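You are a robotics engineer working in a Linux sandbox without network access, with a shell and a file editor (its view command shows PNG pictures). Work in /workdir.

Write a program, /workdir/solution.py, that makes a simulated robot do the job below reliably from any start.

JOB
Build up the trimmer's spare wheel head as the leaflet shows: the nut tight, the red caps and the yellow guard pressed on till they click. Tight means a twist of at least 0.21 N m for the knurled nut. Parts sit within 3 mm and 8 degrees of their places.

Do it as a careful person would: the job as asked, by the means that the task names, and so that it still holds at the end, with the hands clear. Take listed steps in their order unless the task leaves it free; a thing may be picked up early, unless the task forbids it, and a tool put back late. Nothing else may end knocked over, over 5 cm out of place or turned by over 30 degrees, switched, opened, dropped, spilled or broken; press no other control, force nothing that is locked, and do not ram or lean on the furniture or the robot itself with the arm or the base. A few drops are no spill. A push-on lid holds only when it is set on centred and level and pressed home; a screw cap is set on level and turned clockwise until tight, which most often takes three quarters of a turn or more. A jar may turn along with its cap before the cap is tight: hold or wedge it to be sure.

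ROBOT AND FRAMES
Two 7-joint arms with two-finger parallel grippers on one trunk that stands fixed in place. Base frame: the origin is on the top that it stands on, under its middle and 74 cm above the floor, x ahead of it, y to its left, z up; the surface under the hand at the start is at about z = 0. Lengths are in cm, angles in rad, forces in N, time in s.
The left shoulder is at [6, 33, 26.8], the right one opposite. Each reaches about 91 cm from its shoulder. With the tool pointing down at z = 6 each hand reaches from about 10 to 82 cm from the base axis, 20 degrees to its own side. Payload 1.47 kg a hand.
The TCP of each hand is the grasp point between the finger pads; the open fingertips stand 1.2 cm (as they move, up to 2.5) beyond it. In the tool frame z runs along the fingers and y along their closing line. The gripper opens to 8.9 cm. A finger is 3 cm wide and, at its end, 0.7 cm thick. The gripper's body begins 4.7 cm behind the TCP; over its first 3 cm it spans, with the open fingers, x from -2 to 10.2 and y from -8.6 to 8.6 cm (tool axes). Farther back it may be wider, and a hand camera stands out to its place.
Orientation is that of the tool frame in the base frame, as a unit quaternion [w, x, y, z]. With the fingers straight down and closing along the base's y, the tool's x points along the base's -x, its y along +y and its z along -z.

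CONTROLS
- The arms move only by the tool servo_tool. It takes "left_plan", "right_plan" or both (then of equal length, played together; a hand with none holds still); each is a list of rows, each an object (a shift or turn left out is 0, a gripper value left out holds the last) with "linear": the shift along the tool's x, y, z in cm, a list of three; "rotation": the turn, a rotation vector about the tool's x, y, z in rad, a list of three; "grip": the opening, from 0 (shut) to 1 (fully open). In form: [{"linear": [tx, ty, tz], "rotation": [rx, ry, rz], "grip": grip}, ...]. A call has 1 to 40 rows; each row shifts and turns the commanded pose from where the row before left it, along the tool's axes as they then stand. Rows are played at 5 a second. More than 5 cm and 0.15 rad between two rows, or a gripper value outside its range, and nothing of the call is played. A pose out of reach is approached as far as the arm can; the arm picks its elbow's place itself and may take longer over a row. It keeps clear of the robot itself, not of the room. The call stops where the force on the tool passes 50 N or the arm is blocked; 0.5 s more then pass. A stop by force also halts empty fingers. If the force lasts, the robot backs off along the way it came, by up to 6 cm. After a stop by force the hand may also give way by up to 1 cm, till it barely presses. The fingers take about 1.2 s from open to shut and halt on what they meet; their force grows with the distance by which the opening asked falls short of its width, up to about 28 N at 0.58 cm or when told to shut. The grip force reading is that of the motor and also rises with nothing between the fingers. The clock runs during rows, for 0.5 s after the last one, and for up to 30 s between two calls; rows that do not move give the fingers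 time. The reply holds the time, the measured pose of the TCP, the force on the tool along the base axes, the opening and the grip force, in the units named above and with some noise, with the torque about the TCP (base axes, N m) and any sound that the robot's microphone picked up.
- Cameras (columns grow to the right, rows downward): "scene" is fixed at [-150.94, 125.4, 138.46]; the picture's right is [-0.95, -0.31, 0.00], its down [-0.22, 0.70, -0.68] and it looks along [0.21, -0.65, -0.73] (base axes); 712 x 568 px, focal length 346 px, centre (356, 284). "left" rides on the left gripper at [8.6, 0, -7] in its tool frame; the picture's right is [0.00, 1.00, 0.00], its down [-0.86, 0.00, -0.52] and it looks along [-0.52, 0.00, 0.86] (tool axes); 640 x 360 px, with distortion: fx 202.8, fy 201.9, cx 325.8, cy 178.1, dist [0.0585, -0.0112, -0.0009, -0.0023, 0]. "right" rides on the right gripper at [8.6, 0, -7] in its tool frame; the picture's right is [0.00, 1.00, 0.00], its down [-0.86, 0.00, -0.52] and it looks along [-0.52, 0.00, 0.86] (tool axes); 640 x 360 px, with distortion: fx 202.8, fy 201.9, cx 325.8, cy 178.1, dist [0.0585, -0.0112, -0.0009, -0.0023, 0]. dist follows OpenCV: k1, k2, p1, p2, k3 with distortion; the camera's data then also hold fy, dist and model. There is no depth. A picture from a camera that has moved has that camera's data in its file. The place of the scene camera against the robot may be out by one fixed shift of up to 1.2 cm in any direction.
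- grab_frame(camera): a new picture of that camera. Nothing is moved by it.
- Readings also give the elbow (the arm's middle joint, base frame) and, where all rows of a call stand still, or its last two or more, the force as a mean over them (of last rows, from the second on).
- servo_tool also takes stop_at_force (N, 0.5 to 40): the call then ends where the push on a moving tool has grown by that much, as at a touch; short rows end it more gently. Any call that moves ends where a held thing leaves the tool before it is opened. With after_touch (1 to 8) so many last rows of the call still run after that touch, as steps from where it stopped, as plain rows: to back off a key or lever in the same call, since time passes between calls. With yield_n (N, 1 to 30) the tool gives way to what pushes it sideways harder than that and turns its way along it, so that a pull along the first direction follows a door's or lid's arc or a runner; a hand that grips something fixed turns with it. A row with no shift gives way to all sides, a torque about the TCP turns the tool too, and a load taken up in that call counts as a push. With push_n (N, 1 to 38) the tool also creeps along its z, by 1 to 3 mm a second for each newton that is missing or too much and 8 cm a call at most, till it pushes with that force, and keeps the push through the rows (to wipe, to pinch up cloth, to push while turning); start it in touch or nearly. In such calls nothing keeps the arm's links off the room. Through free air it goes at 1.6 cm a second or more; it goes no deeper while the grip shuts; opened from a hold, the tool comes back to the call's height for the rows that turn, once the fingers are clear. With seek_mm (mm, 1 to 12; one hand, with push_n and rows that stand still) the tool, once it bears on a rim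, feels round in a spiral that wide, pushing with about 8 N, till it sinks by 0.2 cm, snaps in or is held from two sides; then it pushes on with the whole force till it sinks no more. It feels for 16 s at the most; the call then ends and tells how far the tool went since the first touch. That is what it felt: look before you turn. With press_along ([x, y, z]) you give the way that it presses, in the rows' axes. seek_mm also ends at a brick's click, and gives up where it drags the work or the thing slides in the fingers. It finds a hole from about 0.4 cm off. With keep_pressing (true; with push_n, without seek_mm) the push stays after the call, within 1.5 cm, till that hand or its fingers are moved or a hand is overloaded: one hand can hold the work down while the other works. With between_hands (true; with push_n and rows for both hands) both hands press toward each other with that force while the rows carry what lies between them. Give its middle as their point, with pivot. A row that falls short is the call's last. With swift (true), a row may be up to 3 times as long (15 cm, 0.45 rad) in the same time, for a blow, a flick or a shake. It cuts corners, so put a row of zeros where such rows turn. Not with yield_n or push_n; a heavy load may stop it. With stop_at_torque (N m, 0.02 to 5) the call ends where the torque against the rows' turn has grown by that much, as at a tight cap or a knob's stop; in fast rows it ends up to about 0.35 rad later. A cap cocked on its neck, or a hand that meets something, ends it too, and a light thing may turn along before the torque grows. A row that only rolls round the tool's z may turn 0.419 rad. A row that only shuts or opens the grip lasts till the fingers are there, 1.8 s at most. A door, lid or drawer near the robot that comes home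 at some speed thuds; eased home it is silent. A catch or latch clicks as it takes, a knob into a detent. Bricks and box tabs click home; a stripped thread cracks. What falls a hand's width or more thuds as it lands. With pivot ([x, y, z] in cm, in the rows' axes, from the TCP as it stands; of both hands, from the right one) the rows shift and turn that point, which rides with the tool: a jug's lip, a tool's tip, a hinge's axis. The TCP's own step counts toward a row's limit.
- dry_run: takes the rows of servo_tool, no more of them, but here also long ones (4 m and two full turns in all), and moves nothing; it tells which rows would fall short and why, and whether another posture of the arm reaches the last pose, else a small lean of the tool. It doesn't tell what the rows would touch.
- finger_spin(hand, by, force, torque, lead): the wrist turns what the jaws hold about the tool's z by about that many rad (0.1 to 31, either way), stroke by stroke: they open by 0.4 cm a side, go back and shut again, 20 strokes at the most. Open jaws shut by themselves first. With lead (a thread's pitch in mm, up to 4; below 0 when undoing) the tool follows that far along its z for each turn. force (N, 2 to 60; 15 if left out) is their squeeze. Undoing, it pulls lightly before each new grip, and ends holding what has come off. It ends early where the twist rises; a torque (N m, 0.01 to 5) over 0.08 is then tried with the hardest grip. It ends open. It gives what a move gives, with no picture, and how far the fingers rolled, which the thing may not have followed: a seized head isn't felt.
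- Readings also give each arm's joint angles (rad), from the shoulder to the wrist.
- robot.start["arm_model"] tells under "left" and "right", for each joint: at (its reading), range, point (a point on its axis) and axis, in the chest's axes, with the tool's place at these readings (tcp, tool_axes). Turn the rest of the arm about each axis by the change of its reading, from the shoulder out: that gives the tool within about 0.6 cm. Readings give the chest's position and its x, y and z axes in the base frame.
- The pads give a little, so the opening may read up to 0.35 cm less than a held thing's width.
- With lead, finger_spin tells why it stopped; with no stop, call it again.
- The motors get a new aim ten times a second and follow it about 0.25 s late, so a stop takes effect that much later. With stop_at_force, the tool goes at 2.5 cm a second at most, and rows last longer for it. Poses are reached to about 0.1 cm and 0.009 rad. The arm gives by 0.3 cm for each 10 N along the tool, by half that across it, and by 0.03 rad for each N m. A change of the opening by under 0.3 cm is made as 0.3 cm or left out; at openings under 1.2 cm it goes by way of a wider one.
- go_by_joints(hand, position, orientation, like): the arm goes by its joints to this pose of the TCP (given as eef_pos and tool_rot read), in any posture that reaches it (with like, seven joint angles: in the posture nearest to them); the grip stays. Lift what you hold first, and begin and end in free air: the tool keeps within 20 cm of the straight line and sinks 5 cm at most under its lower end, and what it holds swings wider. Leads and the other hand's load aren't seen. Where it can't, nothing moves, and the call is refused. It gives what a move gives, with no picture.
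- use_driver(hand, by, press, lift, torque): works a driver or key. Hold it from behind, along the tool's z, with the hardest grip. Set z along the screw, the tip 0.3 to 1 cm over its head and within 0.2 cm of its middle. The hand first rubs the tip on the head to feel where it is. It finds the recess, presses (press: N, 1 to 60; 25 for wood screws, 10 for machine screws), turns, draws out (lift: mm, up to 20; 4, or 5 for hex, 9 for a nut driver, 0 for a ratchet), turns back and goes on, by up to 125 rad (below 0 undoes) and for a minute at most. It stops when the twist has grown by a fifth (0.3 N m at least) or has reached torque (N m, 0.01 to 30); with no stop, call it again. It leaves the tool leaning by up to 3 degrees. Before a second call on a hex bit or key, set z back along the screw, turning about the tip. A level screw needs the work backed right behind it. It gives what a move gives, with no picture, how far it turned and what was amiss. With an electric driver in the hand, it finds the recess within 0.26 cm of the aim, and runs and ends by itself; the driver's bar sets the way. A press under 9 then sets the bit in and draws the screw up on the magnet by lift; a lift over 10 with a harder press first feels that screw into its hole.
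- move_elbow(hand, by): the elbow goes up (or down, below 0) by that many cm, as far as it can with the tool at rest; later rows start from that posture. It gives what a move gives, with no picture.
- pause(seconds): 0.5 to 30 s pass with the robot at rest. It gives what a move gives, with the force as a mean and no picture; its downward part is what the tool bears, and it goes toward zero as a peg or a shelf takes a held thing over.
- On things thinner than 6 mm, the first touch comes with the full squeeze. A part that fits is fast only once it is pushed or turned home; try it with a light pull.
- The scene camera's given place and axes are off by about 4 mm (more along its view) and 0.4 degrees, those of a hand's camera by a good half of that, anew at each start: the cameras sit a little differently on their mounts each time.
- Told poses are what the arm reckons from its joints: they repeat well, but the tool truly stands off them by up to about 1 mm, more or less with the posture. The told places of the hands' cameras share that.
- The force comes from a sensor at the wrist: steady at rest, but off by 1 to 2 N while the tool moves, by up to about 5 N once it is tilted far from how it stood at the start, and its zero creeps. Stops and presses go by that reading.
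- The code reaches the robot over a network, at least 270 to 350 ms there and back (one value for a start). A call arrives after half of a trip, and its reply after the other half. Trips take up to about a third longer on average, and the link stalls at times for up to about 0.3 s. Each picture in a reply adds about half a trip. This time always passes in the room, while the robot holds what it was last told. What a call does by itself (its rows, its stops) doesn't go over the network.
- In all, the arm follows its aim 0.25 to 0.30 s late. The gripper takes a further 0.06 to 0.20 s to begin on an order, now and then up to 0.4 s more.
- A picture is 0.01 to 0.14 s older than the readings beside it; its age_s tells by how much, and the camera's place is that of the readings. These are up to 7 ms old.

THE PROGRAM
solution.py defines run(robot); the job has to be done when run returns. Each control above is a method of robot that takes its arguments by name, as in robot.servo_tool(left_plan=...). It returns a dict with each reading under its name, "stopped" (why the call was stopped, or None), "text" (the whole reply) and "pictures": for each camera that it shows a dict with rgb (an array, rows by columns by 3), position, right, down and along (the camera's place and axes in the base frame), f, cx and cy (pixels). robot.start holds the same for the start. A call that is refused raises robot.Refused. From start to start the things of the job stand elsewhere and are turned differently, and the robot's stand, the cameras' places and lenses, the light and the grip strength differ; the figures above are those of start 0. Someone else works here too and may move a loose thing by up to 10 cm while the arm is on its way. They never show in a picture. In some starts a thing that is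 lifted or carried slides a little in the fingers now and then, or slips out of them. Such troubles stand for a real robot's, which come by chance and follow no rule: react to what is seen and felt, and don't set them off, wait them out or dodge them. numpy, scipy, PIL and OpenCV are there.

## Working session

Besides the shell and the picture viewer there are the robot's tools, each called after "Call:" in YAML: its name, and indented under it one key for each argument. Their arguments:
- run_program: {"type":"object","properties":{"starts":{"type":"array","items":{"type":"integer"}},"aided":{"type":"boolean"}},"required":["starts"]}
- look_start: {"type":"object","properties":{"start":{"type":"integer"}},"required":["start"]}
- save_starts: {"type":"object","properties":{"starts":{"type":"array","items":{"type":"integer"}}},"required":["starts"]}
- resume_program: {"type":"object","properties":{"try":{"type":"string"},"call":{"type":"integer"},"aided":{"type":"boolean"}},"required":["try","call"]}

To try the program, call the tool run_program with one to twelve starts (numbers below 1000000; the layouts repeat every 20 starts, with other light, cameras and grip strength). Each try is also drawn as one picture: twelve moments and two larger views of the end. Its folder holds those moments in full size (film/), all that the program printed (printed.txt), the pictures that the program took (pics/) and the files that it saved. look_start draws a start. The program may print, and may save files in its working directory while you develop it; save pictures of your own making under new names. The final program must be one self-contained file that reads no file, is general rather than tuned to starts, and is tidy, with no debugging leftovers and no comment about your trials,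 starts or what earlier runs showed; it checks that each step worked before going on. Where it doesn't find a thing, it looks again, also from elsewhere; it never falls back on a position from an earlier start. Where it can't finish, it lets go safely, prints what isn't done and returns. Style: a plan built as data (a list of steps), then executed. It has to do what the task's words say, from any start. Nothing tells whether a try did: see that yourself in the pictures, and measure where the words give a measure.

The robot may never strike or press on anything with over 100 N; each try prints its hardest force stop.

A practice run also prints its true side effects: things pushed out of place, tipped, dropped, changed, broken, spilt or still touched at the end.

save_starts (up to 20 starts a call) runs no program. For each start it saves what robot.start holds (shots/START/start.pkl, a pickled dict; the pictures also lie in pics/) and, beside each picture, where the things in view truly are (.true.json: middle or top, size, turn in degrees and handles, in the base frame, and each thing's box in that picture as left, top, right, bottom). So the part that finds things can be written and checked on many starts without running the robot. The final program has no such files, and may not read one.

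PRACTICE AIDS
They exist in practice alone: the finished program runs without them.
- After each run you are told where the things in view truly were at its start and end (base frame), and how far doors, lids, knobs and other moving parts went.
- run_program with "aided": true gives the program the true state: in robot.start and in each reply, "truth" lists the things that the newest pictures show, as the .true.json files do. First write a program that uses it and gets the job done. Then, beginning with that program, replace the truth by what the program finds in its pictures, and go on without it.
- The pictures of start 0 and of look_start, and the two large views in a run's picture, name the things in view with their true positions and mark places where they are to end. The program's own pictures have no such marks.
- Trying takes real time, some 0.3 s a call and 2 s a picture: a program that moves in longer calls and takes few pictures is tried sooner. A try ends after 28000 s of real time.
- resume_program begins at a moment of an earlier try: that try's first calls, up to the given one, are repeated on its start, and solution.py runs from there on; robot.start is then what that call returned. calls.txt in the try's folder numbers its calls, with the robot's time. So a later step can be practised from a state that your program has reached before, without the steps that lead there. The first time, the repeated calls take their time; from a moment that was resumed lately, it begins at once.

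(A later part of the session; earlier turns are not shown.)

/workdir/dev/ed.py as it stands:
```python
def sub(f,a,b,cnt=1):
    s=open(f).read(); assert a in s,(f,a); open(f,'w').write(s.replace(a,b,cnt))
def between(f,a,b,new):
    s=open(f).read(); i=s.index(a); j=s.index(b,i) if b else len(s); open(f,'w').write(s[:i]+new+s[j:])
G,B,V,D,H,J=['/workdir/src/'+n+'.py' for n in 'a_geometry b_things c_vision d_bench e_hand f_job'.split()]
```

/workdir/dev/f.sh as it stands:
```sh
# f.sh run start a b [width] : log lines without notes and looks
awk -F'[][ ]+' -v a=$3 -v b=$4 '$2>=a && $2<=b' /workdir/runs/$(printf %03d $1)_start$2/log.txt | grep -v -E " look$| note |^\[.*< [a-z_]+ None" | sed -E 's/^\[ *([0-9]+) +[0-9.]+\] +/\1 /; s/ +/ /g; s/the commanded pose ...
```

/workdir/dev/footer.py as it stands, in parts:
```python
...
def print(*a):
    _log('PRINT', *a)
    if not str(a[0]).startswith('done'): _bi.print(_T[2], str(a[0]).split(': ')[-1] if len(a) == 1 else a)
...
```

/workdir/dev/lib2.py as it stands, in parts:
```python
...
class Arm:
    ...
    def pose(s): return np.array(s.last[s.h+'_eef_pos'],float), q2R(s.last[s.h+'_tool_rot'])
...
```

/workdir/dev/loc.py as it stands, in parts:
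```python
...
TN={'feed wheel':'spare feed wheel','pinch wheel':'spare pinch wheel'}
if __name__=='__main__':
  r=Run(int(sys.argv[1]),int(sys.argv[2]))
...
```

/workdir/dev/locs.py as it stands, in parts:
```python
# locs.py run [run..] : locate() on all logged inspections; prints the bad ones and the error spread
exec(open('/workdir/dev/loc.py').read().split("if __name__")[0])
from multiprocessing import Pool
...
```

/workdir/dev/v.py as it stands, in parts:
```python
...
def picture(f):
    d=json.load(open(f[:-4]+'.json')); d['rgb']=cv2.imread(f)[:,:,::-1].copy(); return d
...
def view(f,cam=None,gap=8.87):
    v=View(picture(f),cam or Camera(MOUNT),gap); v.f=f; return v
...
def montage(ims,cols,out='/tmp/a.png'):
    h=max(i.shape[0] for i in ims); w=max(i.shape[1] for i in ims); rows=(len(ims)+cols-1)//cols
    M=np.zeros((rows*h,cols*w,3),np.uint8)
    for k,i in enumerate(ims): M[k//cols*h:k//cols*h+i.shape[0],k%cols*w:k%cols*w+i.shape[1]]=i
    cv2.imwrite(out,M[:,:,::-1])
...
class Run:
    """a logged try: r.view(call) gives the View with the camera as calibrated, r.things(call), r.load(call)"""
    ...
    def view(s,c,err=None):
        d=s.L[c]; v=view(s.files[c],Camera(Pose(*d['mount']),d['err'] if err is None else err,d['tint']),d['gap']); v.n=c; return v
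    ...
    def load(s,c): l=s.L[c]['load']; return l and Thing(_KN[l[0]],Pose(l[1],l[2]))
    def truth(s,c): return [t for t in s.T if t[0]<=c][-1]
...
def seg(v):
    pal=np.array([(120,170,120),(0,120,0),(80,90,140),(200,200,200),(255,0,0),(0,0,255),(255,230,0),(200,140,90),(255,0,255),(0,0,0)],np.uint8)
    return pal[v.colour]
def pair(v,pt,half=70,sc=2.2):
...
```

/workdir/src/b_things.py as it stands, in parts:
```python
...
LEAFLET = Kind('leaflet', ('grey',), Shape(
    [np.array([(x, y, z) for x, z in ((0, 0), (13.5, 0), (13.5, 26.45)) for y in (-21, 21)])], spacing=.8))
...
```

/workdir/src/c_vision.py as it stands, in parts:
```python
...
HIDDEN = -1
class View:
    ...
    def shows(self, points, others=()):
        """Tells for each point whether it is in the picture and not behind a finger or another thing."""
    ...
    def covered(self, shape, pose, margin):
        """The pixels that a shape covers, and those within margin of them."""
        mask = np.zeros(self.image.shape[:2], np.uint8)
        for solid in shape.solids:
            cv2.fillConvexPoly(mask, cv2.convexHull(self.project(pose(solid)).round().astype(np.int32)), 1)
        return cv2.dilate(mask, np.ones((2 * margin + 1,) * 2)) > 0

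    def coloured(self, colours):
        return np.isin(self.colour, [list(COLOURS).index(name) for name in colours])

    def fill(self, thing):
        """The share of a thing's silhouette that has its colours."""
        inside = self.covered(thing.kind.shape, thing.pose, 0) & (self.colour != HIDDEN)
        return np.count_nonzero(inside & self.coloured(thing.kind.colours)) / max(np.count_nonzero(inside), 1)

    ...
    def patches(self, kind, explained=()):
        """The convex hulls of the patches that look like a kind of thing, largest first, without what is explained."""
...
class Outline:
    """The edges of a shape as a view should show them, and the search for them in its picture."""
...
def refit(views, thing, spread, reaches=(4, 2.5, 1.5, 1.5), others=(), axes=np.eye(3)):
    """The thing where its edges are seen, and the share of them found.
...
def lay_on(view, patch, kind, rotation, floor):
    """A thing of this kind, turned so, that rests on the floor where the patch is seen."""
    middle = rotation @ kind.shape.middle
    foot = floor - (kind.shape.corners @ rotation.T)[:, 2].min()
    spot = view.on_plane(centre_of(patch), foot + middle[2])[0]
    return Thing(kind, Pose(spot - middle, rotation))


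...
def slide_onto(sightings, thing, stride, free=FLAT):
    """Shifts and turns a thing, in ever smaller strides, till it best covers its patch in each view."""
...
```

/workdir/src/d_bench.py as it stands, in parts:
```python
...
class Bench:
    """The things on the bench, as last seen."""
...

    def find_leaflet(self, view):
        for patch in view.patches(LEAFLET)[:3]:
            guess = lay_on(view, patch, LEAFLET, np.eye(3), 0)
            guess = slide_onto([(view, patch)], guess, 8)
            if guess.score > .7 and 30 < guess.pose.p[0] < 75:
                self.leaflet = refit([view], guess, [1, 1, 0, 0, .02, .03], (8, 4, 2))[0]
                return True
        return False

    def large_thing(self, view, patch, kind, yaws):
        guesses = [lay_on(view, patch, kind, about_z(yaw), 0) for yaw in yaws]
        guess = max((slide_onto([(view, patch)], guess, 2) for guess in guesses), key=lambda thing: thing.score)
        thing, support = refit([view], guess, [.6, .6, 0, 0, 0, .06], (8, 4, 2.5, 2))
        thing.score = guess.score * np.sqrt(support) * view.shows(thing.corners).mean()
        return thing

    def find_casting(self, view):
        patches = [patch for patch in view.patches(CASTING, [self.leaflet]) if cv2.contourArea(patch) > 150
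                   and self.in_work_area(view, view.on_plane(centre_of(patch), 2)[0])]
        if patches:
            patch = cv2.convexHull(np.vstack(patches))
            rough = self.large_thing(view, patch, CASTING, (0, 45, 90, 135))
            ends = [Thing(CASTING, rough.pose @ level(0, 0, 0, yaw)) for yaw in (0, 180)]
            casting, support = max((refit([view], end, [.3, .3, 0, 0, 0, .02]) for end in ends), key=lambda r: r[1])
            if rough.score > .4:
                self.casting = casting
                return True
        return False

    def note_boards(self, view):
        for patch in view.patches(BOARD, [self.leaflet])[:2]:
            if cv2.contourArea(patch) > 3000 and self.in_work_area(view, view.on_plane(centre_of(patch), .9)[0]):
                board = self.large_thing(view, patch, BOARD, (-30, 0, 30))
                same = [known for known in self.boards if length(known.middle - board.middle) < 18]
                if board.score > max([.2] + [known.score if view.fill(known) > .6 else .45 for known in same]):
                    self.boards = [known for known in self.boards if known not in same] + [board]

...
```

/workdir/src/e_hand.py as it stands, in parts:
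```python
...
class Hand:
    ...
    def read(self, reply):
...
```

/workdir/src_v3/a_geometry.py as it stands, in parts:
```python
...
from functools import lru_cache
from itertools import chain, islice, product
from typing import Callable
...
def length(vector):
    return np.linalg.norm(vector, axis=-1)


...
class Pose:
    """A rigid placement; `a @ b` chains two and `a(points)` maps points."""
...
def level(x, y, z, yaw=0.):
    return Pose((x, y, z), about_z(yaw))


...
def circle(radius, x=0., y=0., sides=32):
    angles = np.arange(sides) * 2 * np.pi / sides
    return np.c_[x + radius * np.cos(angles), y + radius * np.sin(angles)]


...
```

Call:
run_program:
  starts: [102,104,105,107,109,111,113,118]
  aided: true

```text
start 102: the program ran to its end; ended at 1304 s after 677 calls; force stops 0; side effects: none; picture: runs/019_start102/film.png
truly, at the start (base frame, cm): flanged bush middle [40.2, 29.6, 1.0], turned -80.0 degrees; flanged bush middle [26.3, -11.0, 1.9], turned -173.0 degrees; dust shield middle [28.4, 38.4, 2.3], turned -178.0 degrees; spare feed wheel middle [20.7, -23.2, 1.5], turned 122.0 degrees; spare pinch wheel middle [31.8, -10.1, 1.5], turned -85.0 degrees; edge guide middle [20.8, 37.3, 1.7], turned 31.0 degrees; spindle cap middle [27.7, -23.0, 1.7], turned 99.0 degrees; spindle cap middle [24.5, 45.5, 1.7], turned -126.0 degrees; knurled nut middle [30.4, -14.9, 1.7], turned -158.0 degrees; finger guard middle [31.7, 46.7, 3.1], turned -90.0 degrees; wheel head leaflet middle [53.0, 7.2, 13.3], turned -89.0 degrees; wheel board middle [26.9, -16.6, 0.5], turned -85.0 degrees; head casting middle [28.0, 12.0, 3.7], turned -90.0 degrees; guard board middle [27.0, 40.5, 0.8], turned -90.0 degrees
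truly, at the end (base frame, cm): dust shield middle [28.8, 11.8, 6.0], turned -90.0 degrees; spare feed wheel middle [28.1, 13.4, 5.9], turned 17.0 degrees; spare pinch wheel middle [28.0, 10.0, 5.9], turned -83.0 degrees; edge guide middle [23.4, 11.4, 5.4], turned 90.0 degrees; spindle cap middle [28.0, 13.4, 7.4], turned 54.0 degrees; spindle cap middle [28.0, 10.0, 7.4], turned -55.0 degrees; knurled nut middle [22.2, 11.4, 7.0], turned 74.0 degrees; finger guard middle [31.2, 12.0, 6.8], turned -90.0 degrees; guard board middle [27.0, 40.5, 0.8], turned -90.0 degrees; wheel board middle [26.9, -16.6, 0.5], turned -85.0 degrees; head casting middle [28.0, 12.0, 3.7], turned -90.0 degrees
97 no flanged bush was where it had been seen
138 ('topple failed', Dropped('the dust shield slipped out of the fingers'))
155 the dust shield slipped out of the fingers
358 no spindle cap was where it had been seen
436 the edge guide slipped out of the fingers
541 no finger guard was where it had been seen
640 the finger guard slid in the fingers
644 the finger guard slipped out of the fingers
end at call 677 time 1304.1 cpu 100

start 104: the program ran to its end; ended at 665 s after 403 calls; force stops 0; side effects: none; picture: runs/019_start104/film.png
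truly, at the start (base frame, cm): flanged bush middle [44.3, 17.9, 1.0], turned 20.0 degrees; flanged bush middle [34.6, -17.2, 1.9], turned -135.0 degrees; dust shield middle [39.2, 28.8, 2.6], turned 29.0 degrees; spare feed wheel middle [31.4, -27.2, 1.5], turned 57.0 degrees; spare pinch wheel middle [30.0, -14.5, 1.5], turned -92.0 degrees; edge guide middle [25.3, 30.5, 1.7], turned -178.0 degrees; spindle cap middle [37.5, -26.6, 1.7], turned 162.0 degrees; spindle cap middle [31.3, 32.4, 1.7], turned 48.0 degrees; knurled nut middle [25.4, -20.7, 1.7], turned 156.0 degrees; finger guard middle [33.3, 40.7, 3.1], turned 116.0 degrees; wheel head leaflet middle [59.2, 11.0, 13.3], turned -90.0 degrees; head casting middle [33.0, 7.0, 3.7], turned -90.0 degrees; wheel board middle [30.8, -20.3, 0.5], turned -93.0 degrees; guard board middle [32.0, 35.5, 0.8], turned -90.0 degrees
truly, at the end (base frame, cm): dust shield middle [38.1, -44.1, 0.2], turned 71.0 degrees; edge guide middle [25.3, 30.5, 1.7], turned -178.0 degrees; spindle cap middle [31.3, 32.4, 1.7], turned 48.0 degrees; finger guard middle [33.3, 40.7, 3.1], turned 116.0 degrees; guard board middle [32.0, 35.5, 0.8], turned -90.0 degrees; wheel board middle [30.8, -20.3, 0.5], turned -93.0 degrees
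203 the dust shield was not between the fingers
217 the fingers did not close on the dust shield
230 the dust shield was not between the fingers
246 the fingers did not close on the dust shield
259 the dust shield was not between the fingers
277 the fingers did not close on the dust shield
295 the fingers did not close on the dust shield
310 the fingers did not close on the dust shield
324 the dust shield was not between the fingers
340 the fingers did not close on the dust shield
359 the fingers did not close on the dust shield
400 the fingers did not close on the dust shield
400 GAVE UP dust shield
400 the step failed too often
400 ('not done:', 'dust shield over the bushes, lip at the back; feed wheel on the left bush; pinch wheel on the right bush; red cap pressed on the left spindle; red cap pressed on the right spindle; edge guide on stud and dowel, point to the wheels; knurled nut tight on the stud; yellow guard pressed on the rear pins')
end at call 403 time 665.3 cpu 69

start 105: the program ran to its end; ended at 1730 s after 937 calls; force stops 0; side effects: none; picture: runs/019_start105/film.png
truly, at the start (base frame, cm): flanged bush middle [32.0, -40.6, 1.9], turned -150.0 degrees; dust shield middle [38.1, 16.6, 2.6], turned 174.0 degrees; spare feed wheel middle [26.5, -41.1, 1.5], turned -96.0 degrees; spare pinch wheel middle [37.0, -37.4, 1.5], turned -105.0 degrees; edge guide middle [28.4, 18.3, 1.7], turned 130.0 degrees; spindle cap middle [26.3, -36.8, 1.7], turned -179.0 degrees; knurled nut middle [26.1, -32.2, 1.7], turned 47.0 degrees; finger guard middle [35.5, 28.3, 3.1], turned 149.0 degrees; wheel head leaflet middle [58.3, -1.4, 13.3], turned -89.0 degrees; head casting middle [33.0, -8.0, 3.7], turned -90.0 degrees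; guard board middle [32.0, 20.5, 0.8], turned -90.0 degrees
truly, at the end (base frame, cm): dust shield middle [33.7, -8.2, 6.0], turned -88.0 degrees; spare feed wheel middle [33.0, -6.6, 5.9], turned -180.0 degrees; spindle cap middle [33.0, -6.5, 7.4], turned 75.0 degrees; finger guard middle [36.2, -8.0, 6.8], turned -90.0 degrees; wheel board middle [31.7, -35.6, 0.5], turned -96.0 degrees; guard board middle [32.0, 20.5, 0.8], turned -90.0 degrees
152 ('topple failed', Dropped('the dust shield slipped out of the fingers'))
173 the dust shield slid in the fingers
254 the pinch wheel slipped out of the fingers
310 no spindle cap was where it had been seen
404 ('topple failed', Dropped('the spindle cap slipped out of the fingers'))
492 no edge guide was where it had been seen
505 no edge guide was where it had been seen
570 no edge guide was where it had been seen
662 the edge guide slipped out of the fingers
849 the finger guard slipped out of the fingers
857 no finger guard was where it had been seen
end at call 937 time 1730.0 cpu 124

start 107: the program ran to its end; ended at 15 s after 10 calls; force stops 0; side effects: none; picture: runs/019_start107/film.png
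truly, at the start (base frame, cm): flanged bush middle [33.6, -18.9, 1.9], turned -109.0 degrees; dust shield middle [37.7, 31.0, 2.6], turned -90.0 degrees; spare feed wheel middle [29.8, -26.3, 1.5], turned 163.0 degrees; spare pinch wheel middle [28.5, -20.6, 1.5], turned -55.0 degrees; edge guide middle [25.9, 41.5, 1.7], turned 0.0 degrees; spindle cap middle [38.5, -19.8, 1.7], turned 107.0 degrees; spindle cap middle [31.7, 33.5, 1.7], turned -120.0 degrees; knurled nut middle [37.9, -26.2, 1.7], turned -3.0 degrees; finger guard middle [36.7, 41.7, 3.1], turned -90.0 degrees; wheel head leaflet middle [59.6, 8.1, 13.3], turned -89.0 degrees; head casting middle [33.0, 7.0, 3.7], turned -90.0 degrees; wheel board middle [33.5, -24.5, 0.5], turned -105.0 degrees; guard board middle [32.0, 35.5, 0.8], turned -90.0 degrees
truly, at the end (base frame, cm): flanged bush middle [33.6, -18.9, 1.9], turned -109.0 degrees; dust shield middle [37.7, 31.0, 2.6], turned -90.0 degrees; spare feed wheel middle [29.8, -26.3, 1.5], turned 163.0 degrees; spare pinch wheel middle [28.5, -20.6, 1.5], turned -55.0 degrees; edge guide middle [25.9, 41.5, 1.7], turned 0.0 degrees; spindle cap middle [38.5, -19.8, 1.7], turned 107.0 degrees; spindle cap middle [31.7, 33.5, 1.7], turned -120.0 degrees; knurled nut middle [37.9, -26.2, 1.7], turned -3.0 degrees; finger guard middle [36.7, 41.7, 3.1], turned -90.0 degrees; guard board middle [32.0, 35.5, 0.8], turned -90.0 degrees; wheel board middle [33.5, -24.5, 0.5], turned -105.0 degrees
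7 the casting was not found
7 ('not done:', 'bush on the left spindle; bush on the right spindle; dust shield over the bushes, lip at the back; feed wheel on the left bush; pinch wheel on the right bush; red cap pressed on the left spindle; red cap pressed on the right spindle; edge guide on stud and dowel, point to the wheels; knurled nut tight on the stud; yellow guard pressed on the rear pins')
end at call 10 time 15.1 cpu 0

start 109: the program ran to its end; ended at 566 s after 349 calls; force stops 0; side effects: none; picture: runs/019_start109/film.png
truly, at the start (base frame, cm): flanged bush middle [38.6, -31.3, 1.9], turned -169.0 degrees; dust shield middle [29.5, 31.6, 1.9], turned -135.0 degrees; spare feed wheel middle [32.1, -38.3, 1.5], turned 45.0 degrees; spare pinch wheel middle [26.9, -25.6, 1.5], turned 118.0 degrees; edge guide middle [26.3, 19.1, 1.7], turned -115.0 degrees; spindle cap middle [34.1, -26.5, 1.7], turned 34.0 degrees; spindle cap middle [32.7, 24.1, 1.7], turned -62.0 degrees; knurled nut middle [38.4, -35.9, 1.7], turned -87.0 degrees; finger guard middle [37.8, 30.0, 3.1], turned -94.0 degrees; head casting middle [33.0, -3.0, 3.7], turned -90.0 degrees; wheel head leaflet middle [57.7, -7.4, 13.3], turned -87.0 degrees; wheel board middle [33.0, -31.5, 0.5], turned -93.0 degrees; guard board middle [32.7, 24.1, 0.8], turned -94.0 degrees
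truly, at the end (base frame, cm): dust shield middle [27.0, 46.5, 0.2], turned 119.0 degrees; spare feed wheel middle [32.1, -38.3, 1.5], turned 45.0 degrees; spare pinch wheel middle [26.9, -25.6, 1.5], turned 118.0 degrees; knurled nut middle [38.4, -35.9, 1.7], turned -87.0 degrees; wheel board middle [33.0, -31.5, 0.5], turned -93.0 degrees; guard board middle [32.7, 24.1, 0.8], turned -94.0 degrees
186 the fingers did not close on the dust shield
199 the dust shield was not between the fingers
213 the fingers did not close on the dust shield
228 the fingers did not close on the dust shield
241 the dust shield was not between the fingers
255 the fingers did not close on the dust shield
272 the fingers did not close on the dust shield
287 the fingers did not close on the dust shield
300 the dust shield was not between the fingers
314 the fingers did not close on the dust shield
331 the fingers did not close on the dust shield
346 the fingers did not close on the dust shield
346 GAVE UP dust shield
346 the step failed too often
346 ('not done:', 'dust shield over the bushes, lip at the back; feed wheel on the left bush; pinch wheel on the right bush; red cap pressed on the left spindle; red cap pressed on the right spindle; edge guide on stud and dowel, point to the wheels; knurled nut tight on the stud; yellow guard pressed on the rear pins')
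end at call 349 time 565.6 cpu 58

start 111: the program ran to its end; ended at 781 s after 475 calls; force stops 0; side effects: none; picture: runs/019_start111/film.png
truly, at the start (base frame, cm): flanged bush middle [34.2, 14.1, 1.0], turned 26.0 degrees; flanged bush middle [28.4, -28.3, 1.9], turned 90.0 degrees; dust shield middle [31.5, 26.8, 2.6], turned -94.0 degrees; spare feed wheel middle [22.5, -32.5, 1.5], turned -90.0 degrees; spare pinch wheel middle [33.3, -25.8, 1.5], turned -178.0 degrees; edge guide middle [24.4, 33.4, 1.7], turned 17.0 degrees; spindle cap middle [20.5, -19.5, 1.7], turned -90.0 degrees; knurled nut middle [21.2, -26.3, 1.7], turned 162.0 degrees; finger guard middle [30.6, 37.3, 3.1], turned 85.0 degrees; wheel head leaflet middle [53.0, 4.1, 13.3], turned -84.0 degrees; head casting middle [28.0, 2.0, 3.7], turned -90.0 degrees; wheel board middle [27.0, -26.5, 0.5], turned -90.0 degrees; guard board middle [26.0, 31.6, 0.8], turned -94.0 degrees
truly, at the end (base frame, cm): dust shield middle [40.4, 51.1, 0.2], turned 124.0 degrees; spare feed wheel middle [22.5, -32.5, 1.5], turned -90.0 degrees; spare pinch wheel middle [33.3, -25.8, 1.5], turned -178.0 degrees; edge guide middle [24.4, 33.4, 1.7], turned 17.0 degrees; knurled nut middle [21.2, -26.3, 1.7], turned 162.0 degrees; finger guard middle [30.6, 37.3, 3.1], turned 85.0 degrees; guard board middle [26.0, 31.6, 0.8], turned -94.0 degrees; wheel board middle [27.0, -26.5, 0.5], turned -90.0 degrees
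210 the fingers did not close on the dust shield
225 the fingers did not close on the dust shield
238 the dust shield was not between the fingers
245 no dust shield was where it had been seen
314 the dust shield was not between the fingers
326 the dust shield was not between the fingers
397 the fingers did not close on the dust shield
412 the fingers did not close on the dust shield
427 the fingers did not close on the dust shield
442 the fingers did not close on the dust shield
457 the fingers did not close on the dust shield
472 the fingers did not close on the dust shield
472 GAVE UP dust shield
472 the step failed too often
472 ('not done:', 'dust shield over the bushes, lip at the back; feed wheel on the left bush; pinch wheel on the right bush; red cap pressed on the left spindle; red cap pressed on the right spindle; edge guide on stud and dowel, point to the wheels; knurled nut tight on the stud; yellow guard pressed on the rear pins')
end at call 475 time 780.7 cpu 93

start 113: the program ran to its end; ended at 1357 s after 700 calls; force stops 0; side effects: none; picture: runs/019_start113/film.png
truly, at the start (base frame, cm): flanged bush middle [33.4, 9.8, 1.0], turned 147.0 degrees; flanged bush middle [30.3, -37.1, 1.9], turned -64.0 degrees; dust shield middle [32.7, 21.0, 2.6], turned -90.0 degrees; spare feed wheel middle [22.0, -37.1, 1.5], turned 49.0 degrees; spare pinch wheel middle [31.0, -25.6, 1.5], turned -72.0 degrees; knurled nut middle [32.4, -30.9, 1.7], turned -86.0 degrees; wheel head leaflet middle [52.7, -8.4, 13.3], turned -90.0 degrees; head casting middle [28.0, -3.0, 3.7], turned -90.0 degrees; wheel board middle [27.6, -33.0, 0.5], turned -72.0 degrees; guard board middle [27.0, 25.5, 0.8], turned -90.0 degrees
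truly, at the end (base frame, cm): dust shield middle [28.8, -3.2, 6.0], turned -90.0 degrees; edge guide middle [23.4, -3.6, 5.4], turned 90.0 degrees; knurled nut middle [22.2, -3.6, 7.0], turned -123.0 degrees; finger guard middle [31.2, -3.0, 6.8], turned -90.0 degrees; wheel board middle [27.6, -33.0, 0.5], turned -72.0 degrees; guard board middle [27.0, 25.5, 0.8], turned -90.0 degrees
97 no flanged bush was where it had been seen
154 no dust shield was where it had been seen
450 no edge guide was where it had been seen
end at call 700 time 1357.1 cpu 91

start 118: the program ran to its end; ended at 1301 s after 684 calls; force stops 0; side effects: none; picture: runs/019_start118/film.png
truly, at the start (base frame, cm): flanged bush middle [40.8, 34.3, 0.8], turned 58.0 degrees; flanged bush middle [22.9, -33.1, 1.9], turned -96.0 degrees; dust shield middle [33.0, 24.4, 2.6], turned -87.0 degrees; spare feed wheel middle [20.3, -25.9, 1.5], turned 173.0 degrees; spare pinch wheel middle [32.5, -20.5, 1.5], turned -90.0 degrees; edge guide middle [25.3, 28.4, 1.7], turned -148.0 degrees; spindle cap middle [26.2, -27.3, 1.7], turned 154.0 degrees; knurled nut middle [33.6, -26.3, 1.7], turned 84.0 degrees; finger guard middle [31.4, 35.1, 3.1], turned -87.0 degrees; wheel head leaflet middle [53.4, 4.4, 13.3], turned -87.0 degrees; head casting middle [28.0, 2.0, 3.7], turned -90.0 degrees; wheel board middle [27.0, -26.5, 0.5], turned -90.0 degrees; guard board middle [27.0, 28.7, 0.8], turned -87.0 degrees
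truly, at the end (base frame, cm): dust shield middle [28.7, 1.8, 6.0], turned -90.0 degrees; edge guide middle [23.3, 1.4, 5.4], turned 90.0 degrees; knurled nut middle [22.2, 1.4, 7.0], turned 13.0 degrees; finger guard middle [31.2, 2.0, 6.8], turned -90.0 degrees; guard board middle [27.0, 28.7, 0.8], turned -87.0 degrees; wheel board middle [27.0, -26.5, 0.5], turned -90.0 degrees
224 ('topple failed', Trouble('the left hand did not get through'))
337 ('topple failed', Trouble('the left hand did not get through'))
489 no edge guide was where it had been seen
585 the knurled nut was not between the fingers
639 ('topple failed', Trouble('the left hand did not get through'))
end at call 684 time 1300.8 cpu 80
```

```bash
cd /workdir; python dev/topples.py 19 | cut -c1-330; dev/f.sh 19 107 0 10 260; python - <<'E'
exec(open('/workdir/dev/v.py').read())
ims=[]
for st,c0 in ((104,217),(109,186),(111,210)):
    r=Run(19,st); tr=[t for t in r.truth(c0)[6] if t[0]=='dust shield'][0]; print(tr)
    for c in [c for c in r.calls if c<c0][-3:-1]: ims.append(pair(r.view(c),tr[1],half=80,sc=1.4)[0])
r=Run(19,107)
montage(ims,6)
for c in r.calls: print(c, r.L[c]['tint'])
montage([x for c in r.calls for x in (picture(r.files[c])['rgb'][::2,::2],seg(r.view(c))[::2,::2])],2,'/tmp/b.png')
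E
```

```text
102 
 90 bush -93 @43,53: !97 was where it had been  [106 32,65 t0/0 sd0] OK
 252 cap -101 @34,-31: [267 34,-22 t180/180 sd-72] [287 33,-25 t90/90 sd-72] [309 36,-30 t0/0 sd0] OK
 351 cap -89 @29,57: [367 18,66 t0/0 sd0] OK
 414 guide -107 @27,59: [429 32,54 t0/180 sd0] !436 slipped out of the fin [446 32,54 t0/180 sd0] OK
 488 nut -105 @30,-21: [497 31,-23 t0/0 sd0] OK
 535 guard -104 @31,42: !541 was where it had been  [555 35,24 t90/90 sd0] [581 43,54 t91/90 sd-72] [607 39,56 t56/57 sd-56] [631 36,58 t0/0 sd0] !640 slid in the fingers !644 slipped out of the fin [654 43,56 t0/0 sd0] OK
104 
 94 bush -78 @34,-37: [109 27,-40 t100/101 sd-72] [132 32,-45 t0/0 sd0] OK
 185 shield -79 @38,-37: [200 35,-41 t157/158 sd-72] !203 was not between the fi [212 35,-41 t22/158 sd0] !217 the fingers did not cl [227 35,-41 t156/158 sd-72] !230 was not between the fi [241 35,-41 t22/158 sd0] !246 the fingers did not cl [256 35,-41 t156/158 sd-72] !259 was not between the fi [272 35,-41 t22/158 sd10] !277 
105 
 89 bush -96 @34,-29: [98 34,-30 t100/101 sd-72] [120 38,-43 t0/0 sd0] OK
 303 cap -78 @32,-39: !310 was where it had been  [321 29,24 t0/0 sd0] OK
 485 guide -80 @32,37: [637 32,39 t90/90 sd-72] [657 36,38 t0/180 sd0] !662 slipped out of the fin [672 36,38 t0/180 sd0] OK
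 736 nut -88 @36,-33: [745 35,-32 t0/? sd0] OK
 783 guard -85 @31,22: [799 29,20 t89/90 sd-72] [819 30,25 t56/57 sd-56] [841 28,20 t0/0 sd0] !857 was where it had been  [870 22,-1 t90/90 sd-72] [892 32,-33 t56/57 sd-56] [914 36,-36 t0/0 sd0] OK
107 
109 
 96 bush -98 @30,43: [111 32,50 t100/101 sd-72] [131 29,53 t0/0 sd0] OK
 166 shield -93 @30,41: [181 27,46 t22/158 sd28] !186 the fingers did not cl [196 27,46 t157/158 sd-72] !199 was not between the fi [208 27,46 t22/158 sd-28] !213 the fingers did not cl [223 27,46 t19/158 sd28] [238 27,46 t157/158 sd-72] !241 was not between the fi [250 27,46 t22/158 sd-28] !255 the fingers did not cl !300 was n
111 
 95 bush -73 @30,-43: [110 27,-47 t180/180 sd-72] [130 27,-51 t100/101 sd-72] [150 29,-55 t0/0 sd0] OK
 190 shield -93 @42,45: [205 39,50 t23/158 sd0] !210 the fingers did not cl [220 39,50 t22/158 sd0] [235 38,50 t156/158 sd-72] !238 was not between the fi !245 was where it had been  [311 39,50 t156/158 sd-72] !314 was not between the fi [323 38,50 t156/158 sd-72] [392 39,50 t158/158 sd0] !397 the fingers did not cl !472 GAVE UP
113 
 90 bush -83 @34,-47: !97 was where it had been  [106 29,-58 t0/0 sd0] OK
 147 shield -73 @42,39: [166 44,37 t1/0 sd0] OK
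 256 cap -102 @28,-49: [271 30,-46 t180/180 sd-72] [293 29,-49 t90/90 sd-72] [313 29,-54 t0/0 sd0] OK
 363 cap -83 @30,41: [378 27,47 t90/90 sd-72] [398 30,48 t0/0 sd0] OK
 443 guide -103 @30,43: [466 50,56 t0/180 sd0] OK
 507 nut -87 @32,-35: [522 33,-29 t179/180 sd-72] [544 34,-33 t89/90 sd-72] [564 32,-26 t0/0 sd0] OK
 609 guard -75 @32,28: [625 34,30 t90/90 sd-72] [653 43,39 t57/57 sd-57] [675 42,42 t0/0 sd0] OK
118 
 160 bush -101 @42,45: [169 42,46 t100/101 sd-72] [189 38,47 t0/0 sd0] OK
 402 cap -92 @30,-43: [417 37,-33 t89/90 sd-72] [437 32,-32 t0/0 sd0] OK
 482 guide -75 @28,45: !489 was where it had been  [506 27,46 t90/90 sd-72] [527 32,48 t0/180 sd0] OK
 567 nut -93 @32,-29: [582 29,-28 t0/0 sd0] !585 was not between the fi [601 31,-35 t0/0 sd0] OK
1 l servo 4 T([30.96 16.34 27.1 ] y0.1 l[ 0.1 -0.1]) F [0.4, -0.2, 0.4] gap 8.88 j [ 0.7 -0.6 -0.1 -2.5] 
2 r servo 3 T([ 31. -18.07 29.68] y-0.1 l[ 0. -0.3]) F [0.1, 0.5, 0.0] gap 8.88 j [ 1.3 -0.8 -0.5 -2.2] 
4 r servo 13 T([ 28.93 -47.98 24. ] y-90.1 l[-0.4 0.2]) F [0.4, 0.5, 0.1] gap 8.88 j [ 0.5 -1. -0.8 -1.5] 
6 l servo 4 T([31.02 2.96 25.92] y-0.0 l[ 0.2 -24.7]) F [0.6, 0.0, 0.3] gap 8.88 j [ 0.7 -0.5 0.3 -2. ] 
7 PRINT stopped: the casting was not found
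7 PRINT not done: bush on the left spindle; bush on the right spindle; dust shield over the bushes, lip at the back; feed wheel on the left bush; pinch wheel on the right bush; red cap pressed on the left spindle; red cap pressed on the right spindle; edge gui
7 > empty_hand []
8 l servo 1 T([31.03 2.98 25.96] y-0.1 l[ 0. -24.8]) F [0.6, -0.4, 0.2] gap 8.88 j [ 0.7 -0.5 0.3 -2. ] 
10 l servo 16 T([28.87 48.03 23.93] y90.2 l[-0.1 0.1]) F [0.4, -0.3, 0.0] gap 8.88 j [ 0. -0.8 -0.5 -1.8] 
('dust shield', [35.3, -41.0, 0.2], 66.0, 158)
('dust shield', [26.9, 46.5, 0.2], 118.0, 158)
('dust shield', [38.8, 50.1, 0.2], 123.0, 158)
7 [-0.295 -0.224]
```

View /tmp/a.png

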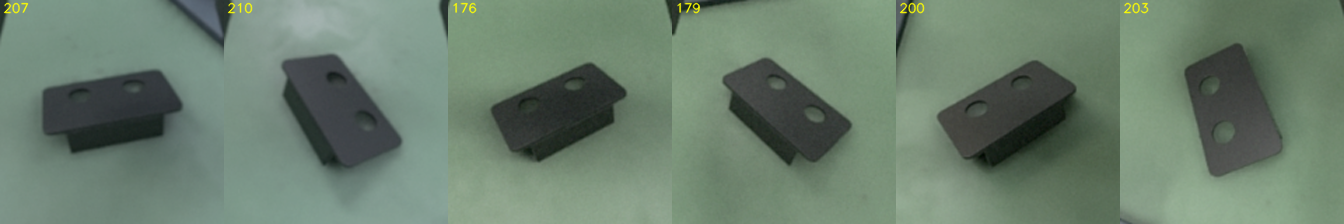

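View /tmp/b.png

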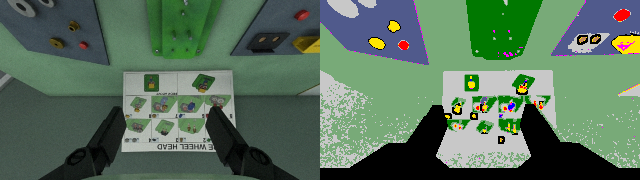

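```bash
cd /workdir; cat > /tmp/c5.py <<'E'
exec(open('/workdir/dev/loc.py').read().split("if __name__")[0])
r=Run(19,107); v=r.view(7); B=Bench()
for patch in v.patches(LEAFLET)[:3]:
    g=lay_on(v,patch,LEAFLET,np.eye(3),0); g=slide_onto([(v,patch)],g,8); t,s=refit([v],g,[1,1,0,0,.02,.03],(8,4,2))
    print(cv2.contourArea(patch),cv2.boundingRect(patch),g.pose.p,g.pose.yaw,g.score,t.pose.p,t.pose.yaw,s)
print(B.find_leaflet(v),B.leaflet.pose.p,B.leaflet.pose.yaw)
for run in (13,14,15,18,19):
  for d in sorted(glob.glob(f'/workdir/runs/{run:03d}_start*')):
    st=int(d.split('start')[-1]); r=Run(run,st); v=r.view(r.calls[0]); out=[]
    for patch in v.patches(LEAFLET)[:3]:
        g=lay_on(v,patch,LEAFLET,np.eye(3),0); g=slide_onto([(v,patch)],g,8)
        if g.score>.5:
            t,s=refit([v],g,[1,1,0,0,.02,.03],(8,4,2)); out.append(f'{t.pose.p[:2].round(1)} y{t.pose.yaw:.0f} c{g.score:.2f} s{s:.2f} f{v.fill(t):.2f}')
    tr=[t for x in r.T[:12] for t in x[6] if 'leaflet' in t[0]]
    print(st,*out,'|',tr and (tr[0][1][:2],tr[0][2]))
E
python /tmp/c5.py
```

```text
23410.5 (244, 139, 229, 118) [49.686  8.277  0.   ] 1.1138836200775308 0.6227967097532315 [49.805  8.326  0.   ] 0.7430248913435026 0.7691050060844713
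17130.5 (232, 202, 189, 134) [81.264  2.764  0.   ] 4.455534480310123 0.5864513234634365 [80.827  1.942  0.   ] 8.848104407525076 0.38623886140030067
2775.5 (0, 141, 59, 72) [ 43.504 -69.401   0.   ] -55.13723919383778 0.7901234567901234 [ 42.366 -68.356   0.   ] -54.53393731293693 0.07426649872905904
True [ 42.366 -68.356   0.   ] -54.53393731293693
0 [84.2  1.6] y14 c0.58 s0.36 f0.70 [50.7  7.9] y-1 c0.62 s0.77 f0.70 [ 41.4 -73.7] y-34 c0.70 s0.08 f0.67 | ([59.8, 8.2], -91.0)
3 [44.  -1.3] y-0 c0.87 s0.74 f0.68 | ([53.5, -1.3], -90.0)
7 [50.3  7.9] y0 c0.63 s0.86 f0.70 [80.8  3.5] y1 c0.64 s0.13 f0.70 [ 43.2 -69.5] y-45 c0.85 s0.04 f0.70 | ([59.6, 8.1], -89.0)
40 [50.8  8.3] y-1 c0.64 s0.78 f0.70 [80.3  3.5] y1 c0.59 s0.42 f0.68 [ 48.8 -61.4] y-96 c0.71 s0.04 f0.73 | ([59.8, 8.2], -91.0)
41 [72.9  5.1] y-1 c0.69 s0.51 f0.66 [47.6  2.1] y-4 c0.59 s0.72 f0.69 [41.1 80.1] y16 c0.54 s0.25 f0.73 | ([56.9, 1.7], -95.0)
42 [43.8  6.6] y1 c0.73 s0.54 f0.70 [74.4  3.8] y-2 c0.62 s0.41 f0.72 [ 45.7 -62.3] y-63 c0.95 s0.06 f0.83 | ([53.0, 7.2], -89.0)
43 [44.1 -1.5] y-0 c0.91 s0.74 f0.68 | ([53.5, -1.3], -90.0)
46 [48.7  7.7] y2 c0.70 s0.75 f0.70 [80.8  1.8] y5 c0.69 s0.38 f0.70 [ 37.8 -72. ] y-33 c0.66 s0.07 f0.61 | ([57.9, 8.2], -87.0)
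47 [50.9  7.7] y1 c0.64 s0.77 f0.70 [81.6  4.8] y6 c0.57 s0.39 f0.68 [ 43.6 -68.5] y-64 c0.79 s0.04 f0.70 | ([59.6, 8.1], -89.0)
54 [49.1 -4.8] y1 c0.87 s0.67 f0.69 [41.4 80.7] y15 c0.52 s0.23 f0.69 | ([58.3, -4.4], -89.0)
56 [40.6 -1. ] y-11 c0.65 s0.15 f0.53 [ 46.7 -77.2] y-47 c0.79 s0.04 f0.78 | ([54.2, -2.4], -89.0)
61 [47.8  2.5] y-5 c0.60 s0.76 f0.69 [74.3  5.1] y-2 c0.85 s0.48 f0.67 [46.3 74.7] y2 c0.67 s0.01 f0.40 | ([56.9, 1.7], -95.0)
62 [43.7  6.6] y2 c0.86 s0.68 f0.71 [ 42.8 -60.8] y-72 c0.90 s0.07 f0.69 [ 348.2 -316.5] y-53 c0.50 s0.00 f0.66 | ([53.0, 7.2], -89.0)
63 [44.5 -2.3] y3 c0.85 s0.53 f0.68 [ 44.2 -79. ] y-27 c0.80 s0.08 f0.56 | ([53.5, -1.3], -90.0)
65 [48.9 -2.3] y1 c0.85 s0.69 f0.67 [48.8 65.2] y67 c0.97 s0.09 f0.68 | ([58.3, -1.4], -89.0)
67 [50.7  7.7] y1 c0.65 s0.76 f0.70 [79.4  5. ] y1 c0.58 s0.43 f0.68 [ 46.3 -72.4] y-41 c0.84 s0.05 f0.75 | ([59.6, 8.1], -89.0)
70 [43.6  0.2] y4 c0.85 s0.68 f0.69 | ([53.0, 1.4], -86.0)
71 [44.2  3.4] y6 c0.86 s0.67 f0.71 | ([53.0, 4.2], -84.0)
73 [43.3 -8.4] y0 c0.82 s0.63 f0.70 [ 210.9 -211.8] y-36 c0.63 s0.01 f0.59 | ([52.7, -8.4], -90.0)
74 [49.  -4.8] y1 c0.92 s0.69 f0.69 [43.6 73. ] y58 c0.64 s0.15 f0.76 | ([58.3, -4.4], -89.0)
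75 [49.3 -5.3] y0 c0.91 s0.72 f0.70 [49.7 80.8] y9 c0.84 s0.17 f0.65 | ([58.3, -4.8], -90.0)
78 [43.8  3.8] y3 c0.86 s0.72 f0.70 [ 167.6 -158.2] y-36 c0.67 s0.00 f0.60 | ([53.4, 4.4], -87.0)
79 [48.  10.6] y-1 c0.73 s0.60 f0.69 [78.   3.8] y4 c0.62 s0.44 f0.70 [ 43.6 -71.2] y-39 c0.88 s0.05 f0.71 | ([57.4, 10.6], -91.0)
80 [79.4  7.7] y2 c0.65 s0.45 f0.70 [50.5  8.2] y-1 c0.62 s0.76 f0.70 | ([59.8, 8.2], -91.0)
81 [72.2  5.7] y-2 c0.68 s0.41 f0.66 [47.9  2.3] y-5 c0.56 s0.73 f0.70 [43.  73.2] y61 c0.57 s0.13 f0.75 | ([56.9, 1.7], -95.0)
84 [50.3 11.1] y-1 c0.84 s0.68 f0.71 [ 47.4 -64. ] y-70 c0.88 s0.09 f0.76 | ([59.2, 11.0], -90.0)
87 [79.4  7.1] y3 c0.66 s0.44 f0.69 [50.4  7.6] y1 c0.68 s0.74 f0.70 | ([59.6, 8.1], -89.0)
89 [48.5 -7.8] y2 c0.89 s0.67 f0.69 [48.1 78.9] y32 c0.88 s0.07 f0.61 | ([57.7, -7.4], -87.0)
92 [76.6  3.9] y5 c0.71 s0.47 f0.68 [48.9  2.3] y-3 c0.52 s0.79 f0.70 [43.2 83.3] y25 c0.53 s0.17 f0.72 | ([58.0, 1.8], -93.0)
102 [44.2  7.3] y1 c0.72 s0.57 f0.69 [75.1  4.4] y-3 c0.62 s0.37 f0.71 [ 41.4 -70.6] y-27 c0.79 s0.04 f0.79 | ([53.0, 7.2], -89.0)
104 [50.1 11. ] y-0 c0.86 s0.70 f0.70 [ 43.6 -68. ] y-60 c0.72 s0.07 f0.78 | ([59.2, 11.0], -90.0)
105 [49.  -1.4] y1 c0.81 s0.80 f0.68 [48.6 66.5] y57 c0.94 s0.08 f0.72 | ([58.3, -1.4], -89.0)
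107 [49.8  8.3] y1 c0.62 s0.77 f0.69 [80.8  1.9] y9 c0.59 s0.39 f0.70 [ 42.4 -68.4] y-55 c0.79 s0.07 f0.74 | ([59.6, 8.1], -89.0)
109 [48.7 -8. ] y3 c0.88 s0.72 f0.70 [47.1 75.7] y46 c0.83 s0.06 f0.68 | ([57.7, -7.4], -87.0)
111 [43.9  3.4] y6 c0.85 s0.57 f0.70 | ([53.0, 4.1], -84.0)
113 [43.2 -8.6] y0 c0.87 s0.63 f0.68 [38.8 79.7] y22 c0.50 s0.20 f0.66 | ([52.7, -8.4], -90.0)
118 [44.   3.9] y2 c0.87 s0.73 f0.71 | ([53.4, 4.4], -87.0)
```

```bash
cd /workdir; python - <<'E'
exec(open('dev/ed.py').read())
between(D,"    def find_leaflet(self, view):","    def large_thing(",'''    def find_leaflet(self, view):
        """Its pictures may cut the leaflet's patch in two, so pairs of patches are tried as well."""
        patches = [patch for patch in view.patches(LEAFLET)[:4] if cv2.contourArea(patch) > 1500]
        readings = [self.large_thing(view, cv2.convexHull(np.vstack(pair)), LEAFLET, [0])
                    for pair in combinations_with_replacement(patches, 2)]
        readings = [thing for thing in readings if thing.score > .5 and 30 < thing.pose.p[0] < 68]
        self.leaflet = max(readings, key=lambda thing: thing.score, default=None)
        return self.leaflet is not None

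''')
sub(D,"slide_onto([(view, patch)], guess, 2) for","slide_onto([(view, patch)], guess, kind.shape.radius / 6) for")
sub(D,"        thing.score = guess.score * np.sqrt(support) * view.shows(thing.corners).mean()\n","        thing.score = guess.score * np.sqrt(support)\n")
sub(D,"                same = [known for known in self.boards","                board.score *= view.shows(board.corners).mean()\n                same = [known for known in self.boards")
sub(D,"if rough.score > .4:","if rough.score * view.shows(rough.corners).mean() > .4:")
sub(G,"from itertools import chain, islice, product","from itertools import chain, combinations_with_replacement, islice, product")
E
cat > dev/leaf.py <<'E'
exec(open('/workdir/dev/loc.py').read().split("if __name__")[0])
for d in [d for a in sys.argv[1:] for d in sorted(glob.glob(f'/workdir/runs/{int(a):03d}_start*'))]:
    run,st=int(d.split('/')[-1][:3]),int(d.split('start')[-1]); r=Run(run,st); v=r.view(r.calls[0]); B=Bench(); al=[]
    lt=B.large_thing
    def l2(*a): t=lt(*a); al.append(t); return t
    B.large_thing=l2; t0=time.process_time(); B.find_leaflet(v); t=B.leaflet; dt=time.process_time()-t0
    tr=[t for t in json.load(open(f'/workdir/runs/{8+st%20//10:03d}_start{st%20}/truth.json')) if 'leaflet' in t['name']][0]
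    P=level(*tr['centre'][:2],0,tr['yaw']+90)@Pose((-9.3,0,0))
    print(st,t and f'{(t.pose.p-P.p)[:2].round(1)} {t.pose.yaw-P.yaw:.0f} s{t.score:.2f}','wrong',[round(float(a.score),2) for a in al if length(a.pose.p-P.p)>3 and a.score>.35],f'{dt:.1f}',end=' | ')
E
python dev/leaf.py 13 14 15 18 19
```

```text
0 [ 0.2 -0.4] 0 s0.68 wrong [] 0.1 | 3 [-0.2 -0.1] -0 s0.74 wrong [0.39] 0.0 | 7 [-0. -0.] -0 s0.61 wrong [] 0.1 | 40 [ 0.3 -0. ] 0 s0.74 wrong [] 0.2 | 41 [-0.  -0.4] 1 s0.63 wrong [] 0.1 | 42 [ 0.1 -0.4] 0 s0.64 wrong [] 0.1 | 43 [ 0.3 -0.8] 2 s0.52 wrong [0.35] 0.0 | 46 [ 0.1 -0. ] -1 s0.74 wrong [0.48] 0.1 | 47 [ 0.6 -0.3] 0 s0.59 wrong [] 0.1 | 54 [ 0.1 -0.2] 0 s0.62 wrong [0.36] 0.1 | 56 None wrong [] 0.1 | 61 [ 0.5 -1.1] 3 s0.68 wrong [0.39] 0.1 | 62 [ 0.  -0.5] 0 s0.59 wrong [] 0.1 | 63 [0.2 0. ] 0 s0.72 wrong [0.35] 0.1 | 65 [-0.1 -0. ] 0 s0.59 wrong [0.41] 0.1 | 67 [ 0.4 -0.3] -0 s0.70 wrong [] 0.1 | 70 [-0.1 -0.6] -0 s0.68 wrong [0.39] 0.1 | 71 [0.5 0. ] 0 s0.59 wrong [] 0.0 | 73 [-0.1  0.1] 0 s0.58 wrong [] 0.1 | 74 [ 0.  -0.2] -0 s0.71 wrong [0.38] 0.1 | 75 [ 0.3 -0.5] 0 s0.77 wrong [0.39] 0.1 | 78 [-0.3 -0.1] -0 s0.68 wrong [] 0.2 | 79 [-0.1 -0.2] 0 s0.64 wrong [] 0.1 | 80 [0.1 0.4] -1 s0.58 wrong [] 0.1 | 81 [ 0.7 -1.3] 3 s0.52 wrong [] 0.1 | 84 [ 0.4 -0. ] -0 s0.62 wrong [] 0.1 | 87 [ 0.1 -0. ] -0 s0.57 wrong [] 0.1 | 89 [0.2 0.1] -0 s0.66 wrong [] 0.1 | 92 [0.2 0. ] -0 s0.73 wrong [] 0.2 | 102 [0.5 0.3] -0 s0.64 wrong [] 0.1 | 104 [ 0.2 -0. ] -0 s0.70 wrong [0.37] 0.1 | 105 [-0.1  0.4] 0 s0.53 wrong [] 0.1 | 107 [-0.5  0.4] -0 s0.67 wrong [] 0.1 | 109 [ 0.3 -0.1] -0 s0.71 wrong [] 0.1 | 111 [ 0.1 -0.1] 0 s0.58 wrong [] 0.0 | 113 [-0.2 -0.1] 0 s0.62 wrong [0.37] 0.0 | 118 [-0.1 -0. ] -1 s0.66 wrong [] 0.0 | 
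```

```bash
cd /workdir; python - <<'E'
exec(open('/workdir/dev/v.py').read())
ims=[]
for run,st in ((14,56),(18,81)):
    r=Run(run,st); v=r.view(r.calls[0])
    tr=[t for t in json.load(open(f'/workdir/runs/{8+st%20//10:03d}_start{st%20}/truth.json')) if 'leaflet' in t['name']][0]
    P=level(*tr['centre'][:2],0,tr['yaw']+90)@Pose((-9.3,0,0))
    im=picture(v.f)['rgb'].copy()
    for q in Outline(v,LEAFLET.shape,P).pixels: cv2.circle(im,tuple(q.round().astype(int)),1,(255,0,255),-1)
    s=seg(v).copy()
    for p in v.patches(LEAFLET)[:4]: cv2.polylines(s,[p.astype(np.int32)],True,(255,0,0),1)
    ims+=[im[60:,120:540],s[60:,120:540]]
montage(ims,2)
E
```

```text
(no output)
```

View /tmp/a.png

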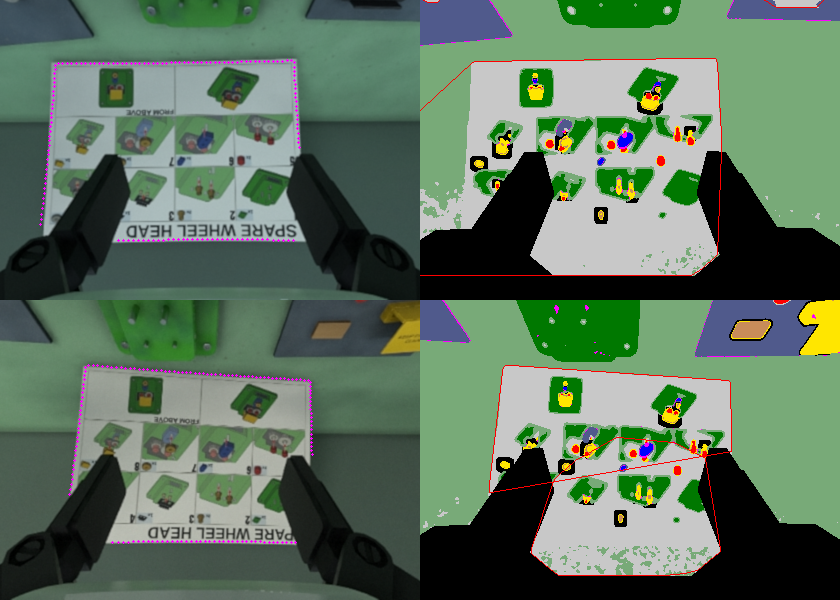

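```bash
cd /workdir; python - <<'E'
exec(open('/workdir/dev/v.py').read())
A=[]
for d in [d for a in (13,14,15,18,19) for d in sorted(glob.glob(f'/workdir/runs/{int(a):03d}_start*'))]:
    run,st=int(d.split('/')[-1][:3]),int(d.split('start')[-1]); r=Run(run,st); v=r.view(r.calls[0])
    tr=[t for t in json.load(open(f'/workdir/runs/{8+st%20//10:03d}_start{st%20}/truth.json')) if 'leaflet' in t['name']][0]
    P=level(*tr['centre'][:2],0,tr['yaw']+90)@Pose((-9.3,0,0))
    m=v.covered(LEAFLET.shape,P,0); g=v.coloured(['grey']); o=~v.covered(LEAFLET.shape,P,8); o[:200]=0
    A.append([*np.percentile(v.shade[m&g],[10,25,50]),*np.percentile(v.shade[o&(v.colour!=HIDDEN)],[50,95,99])])
A=np.array(A); print(A.min(0),np.median(A,0),A.max(0),sep='\n')
E
```

```text
[0.914 1.291 1.392 0.614 0.662 0.671]
[1.052 1.388 1.497 0.699 0.752 0.79 ]
[1.209 1.535 1.617 0.796 1.017 1.066]
```

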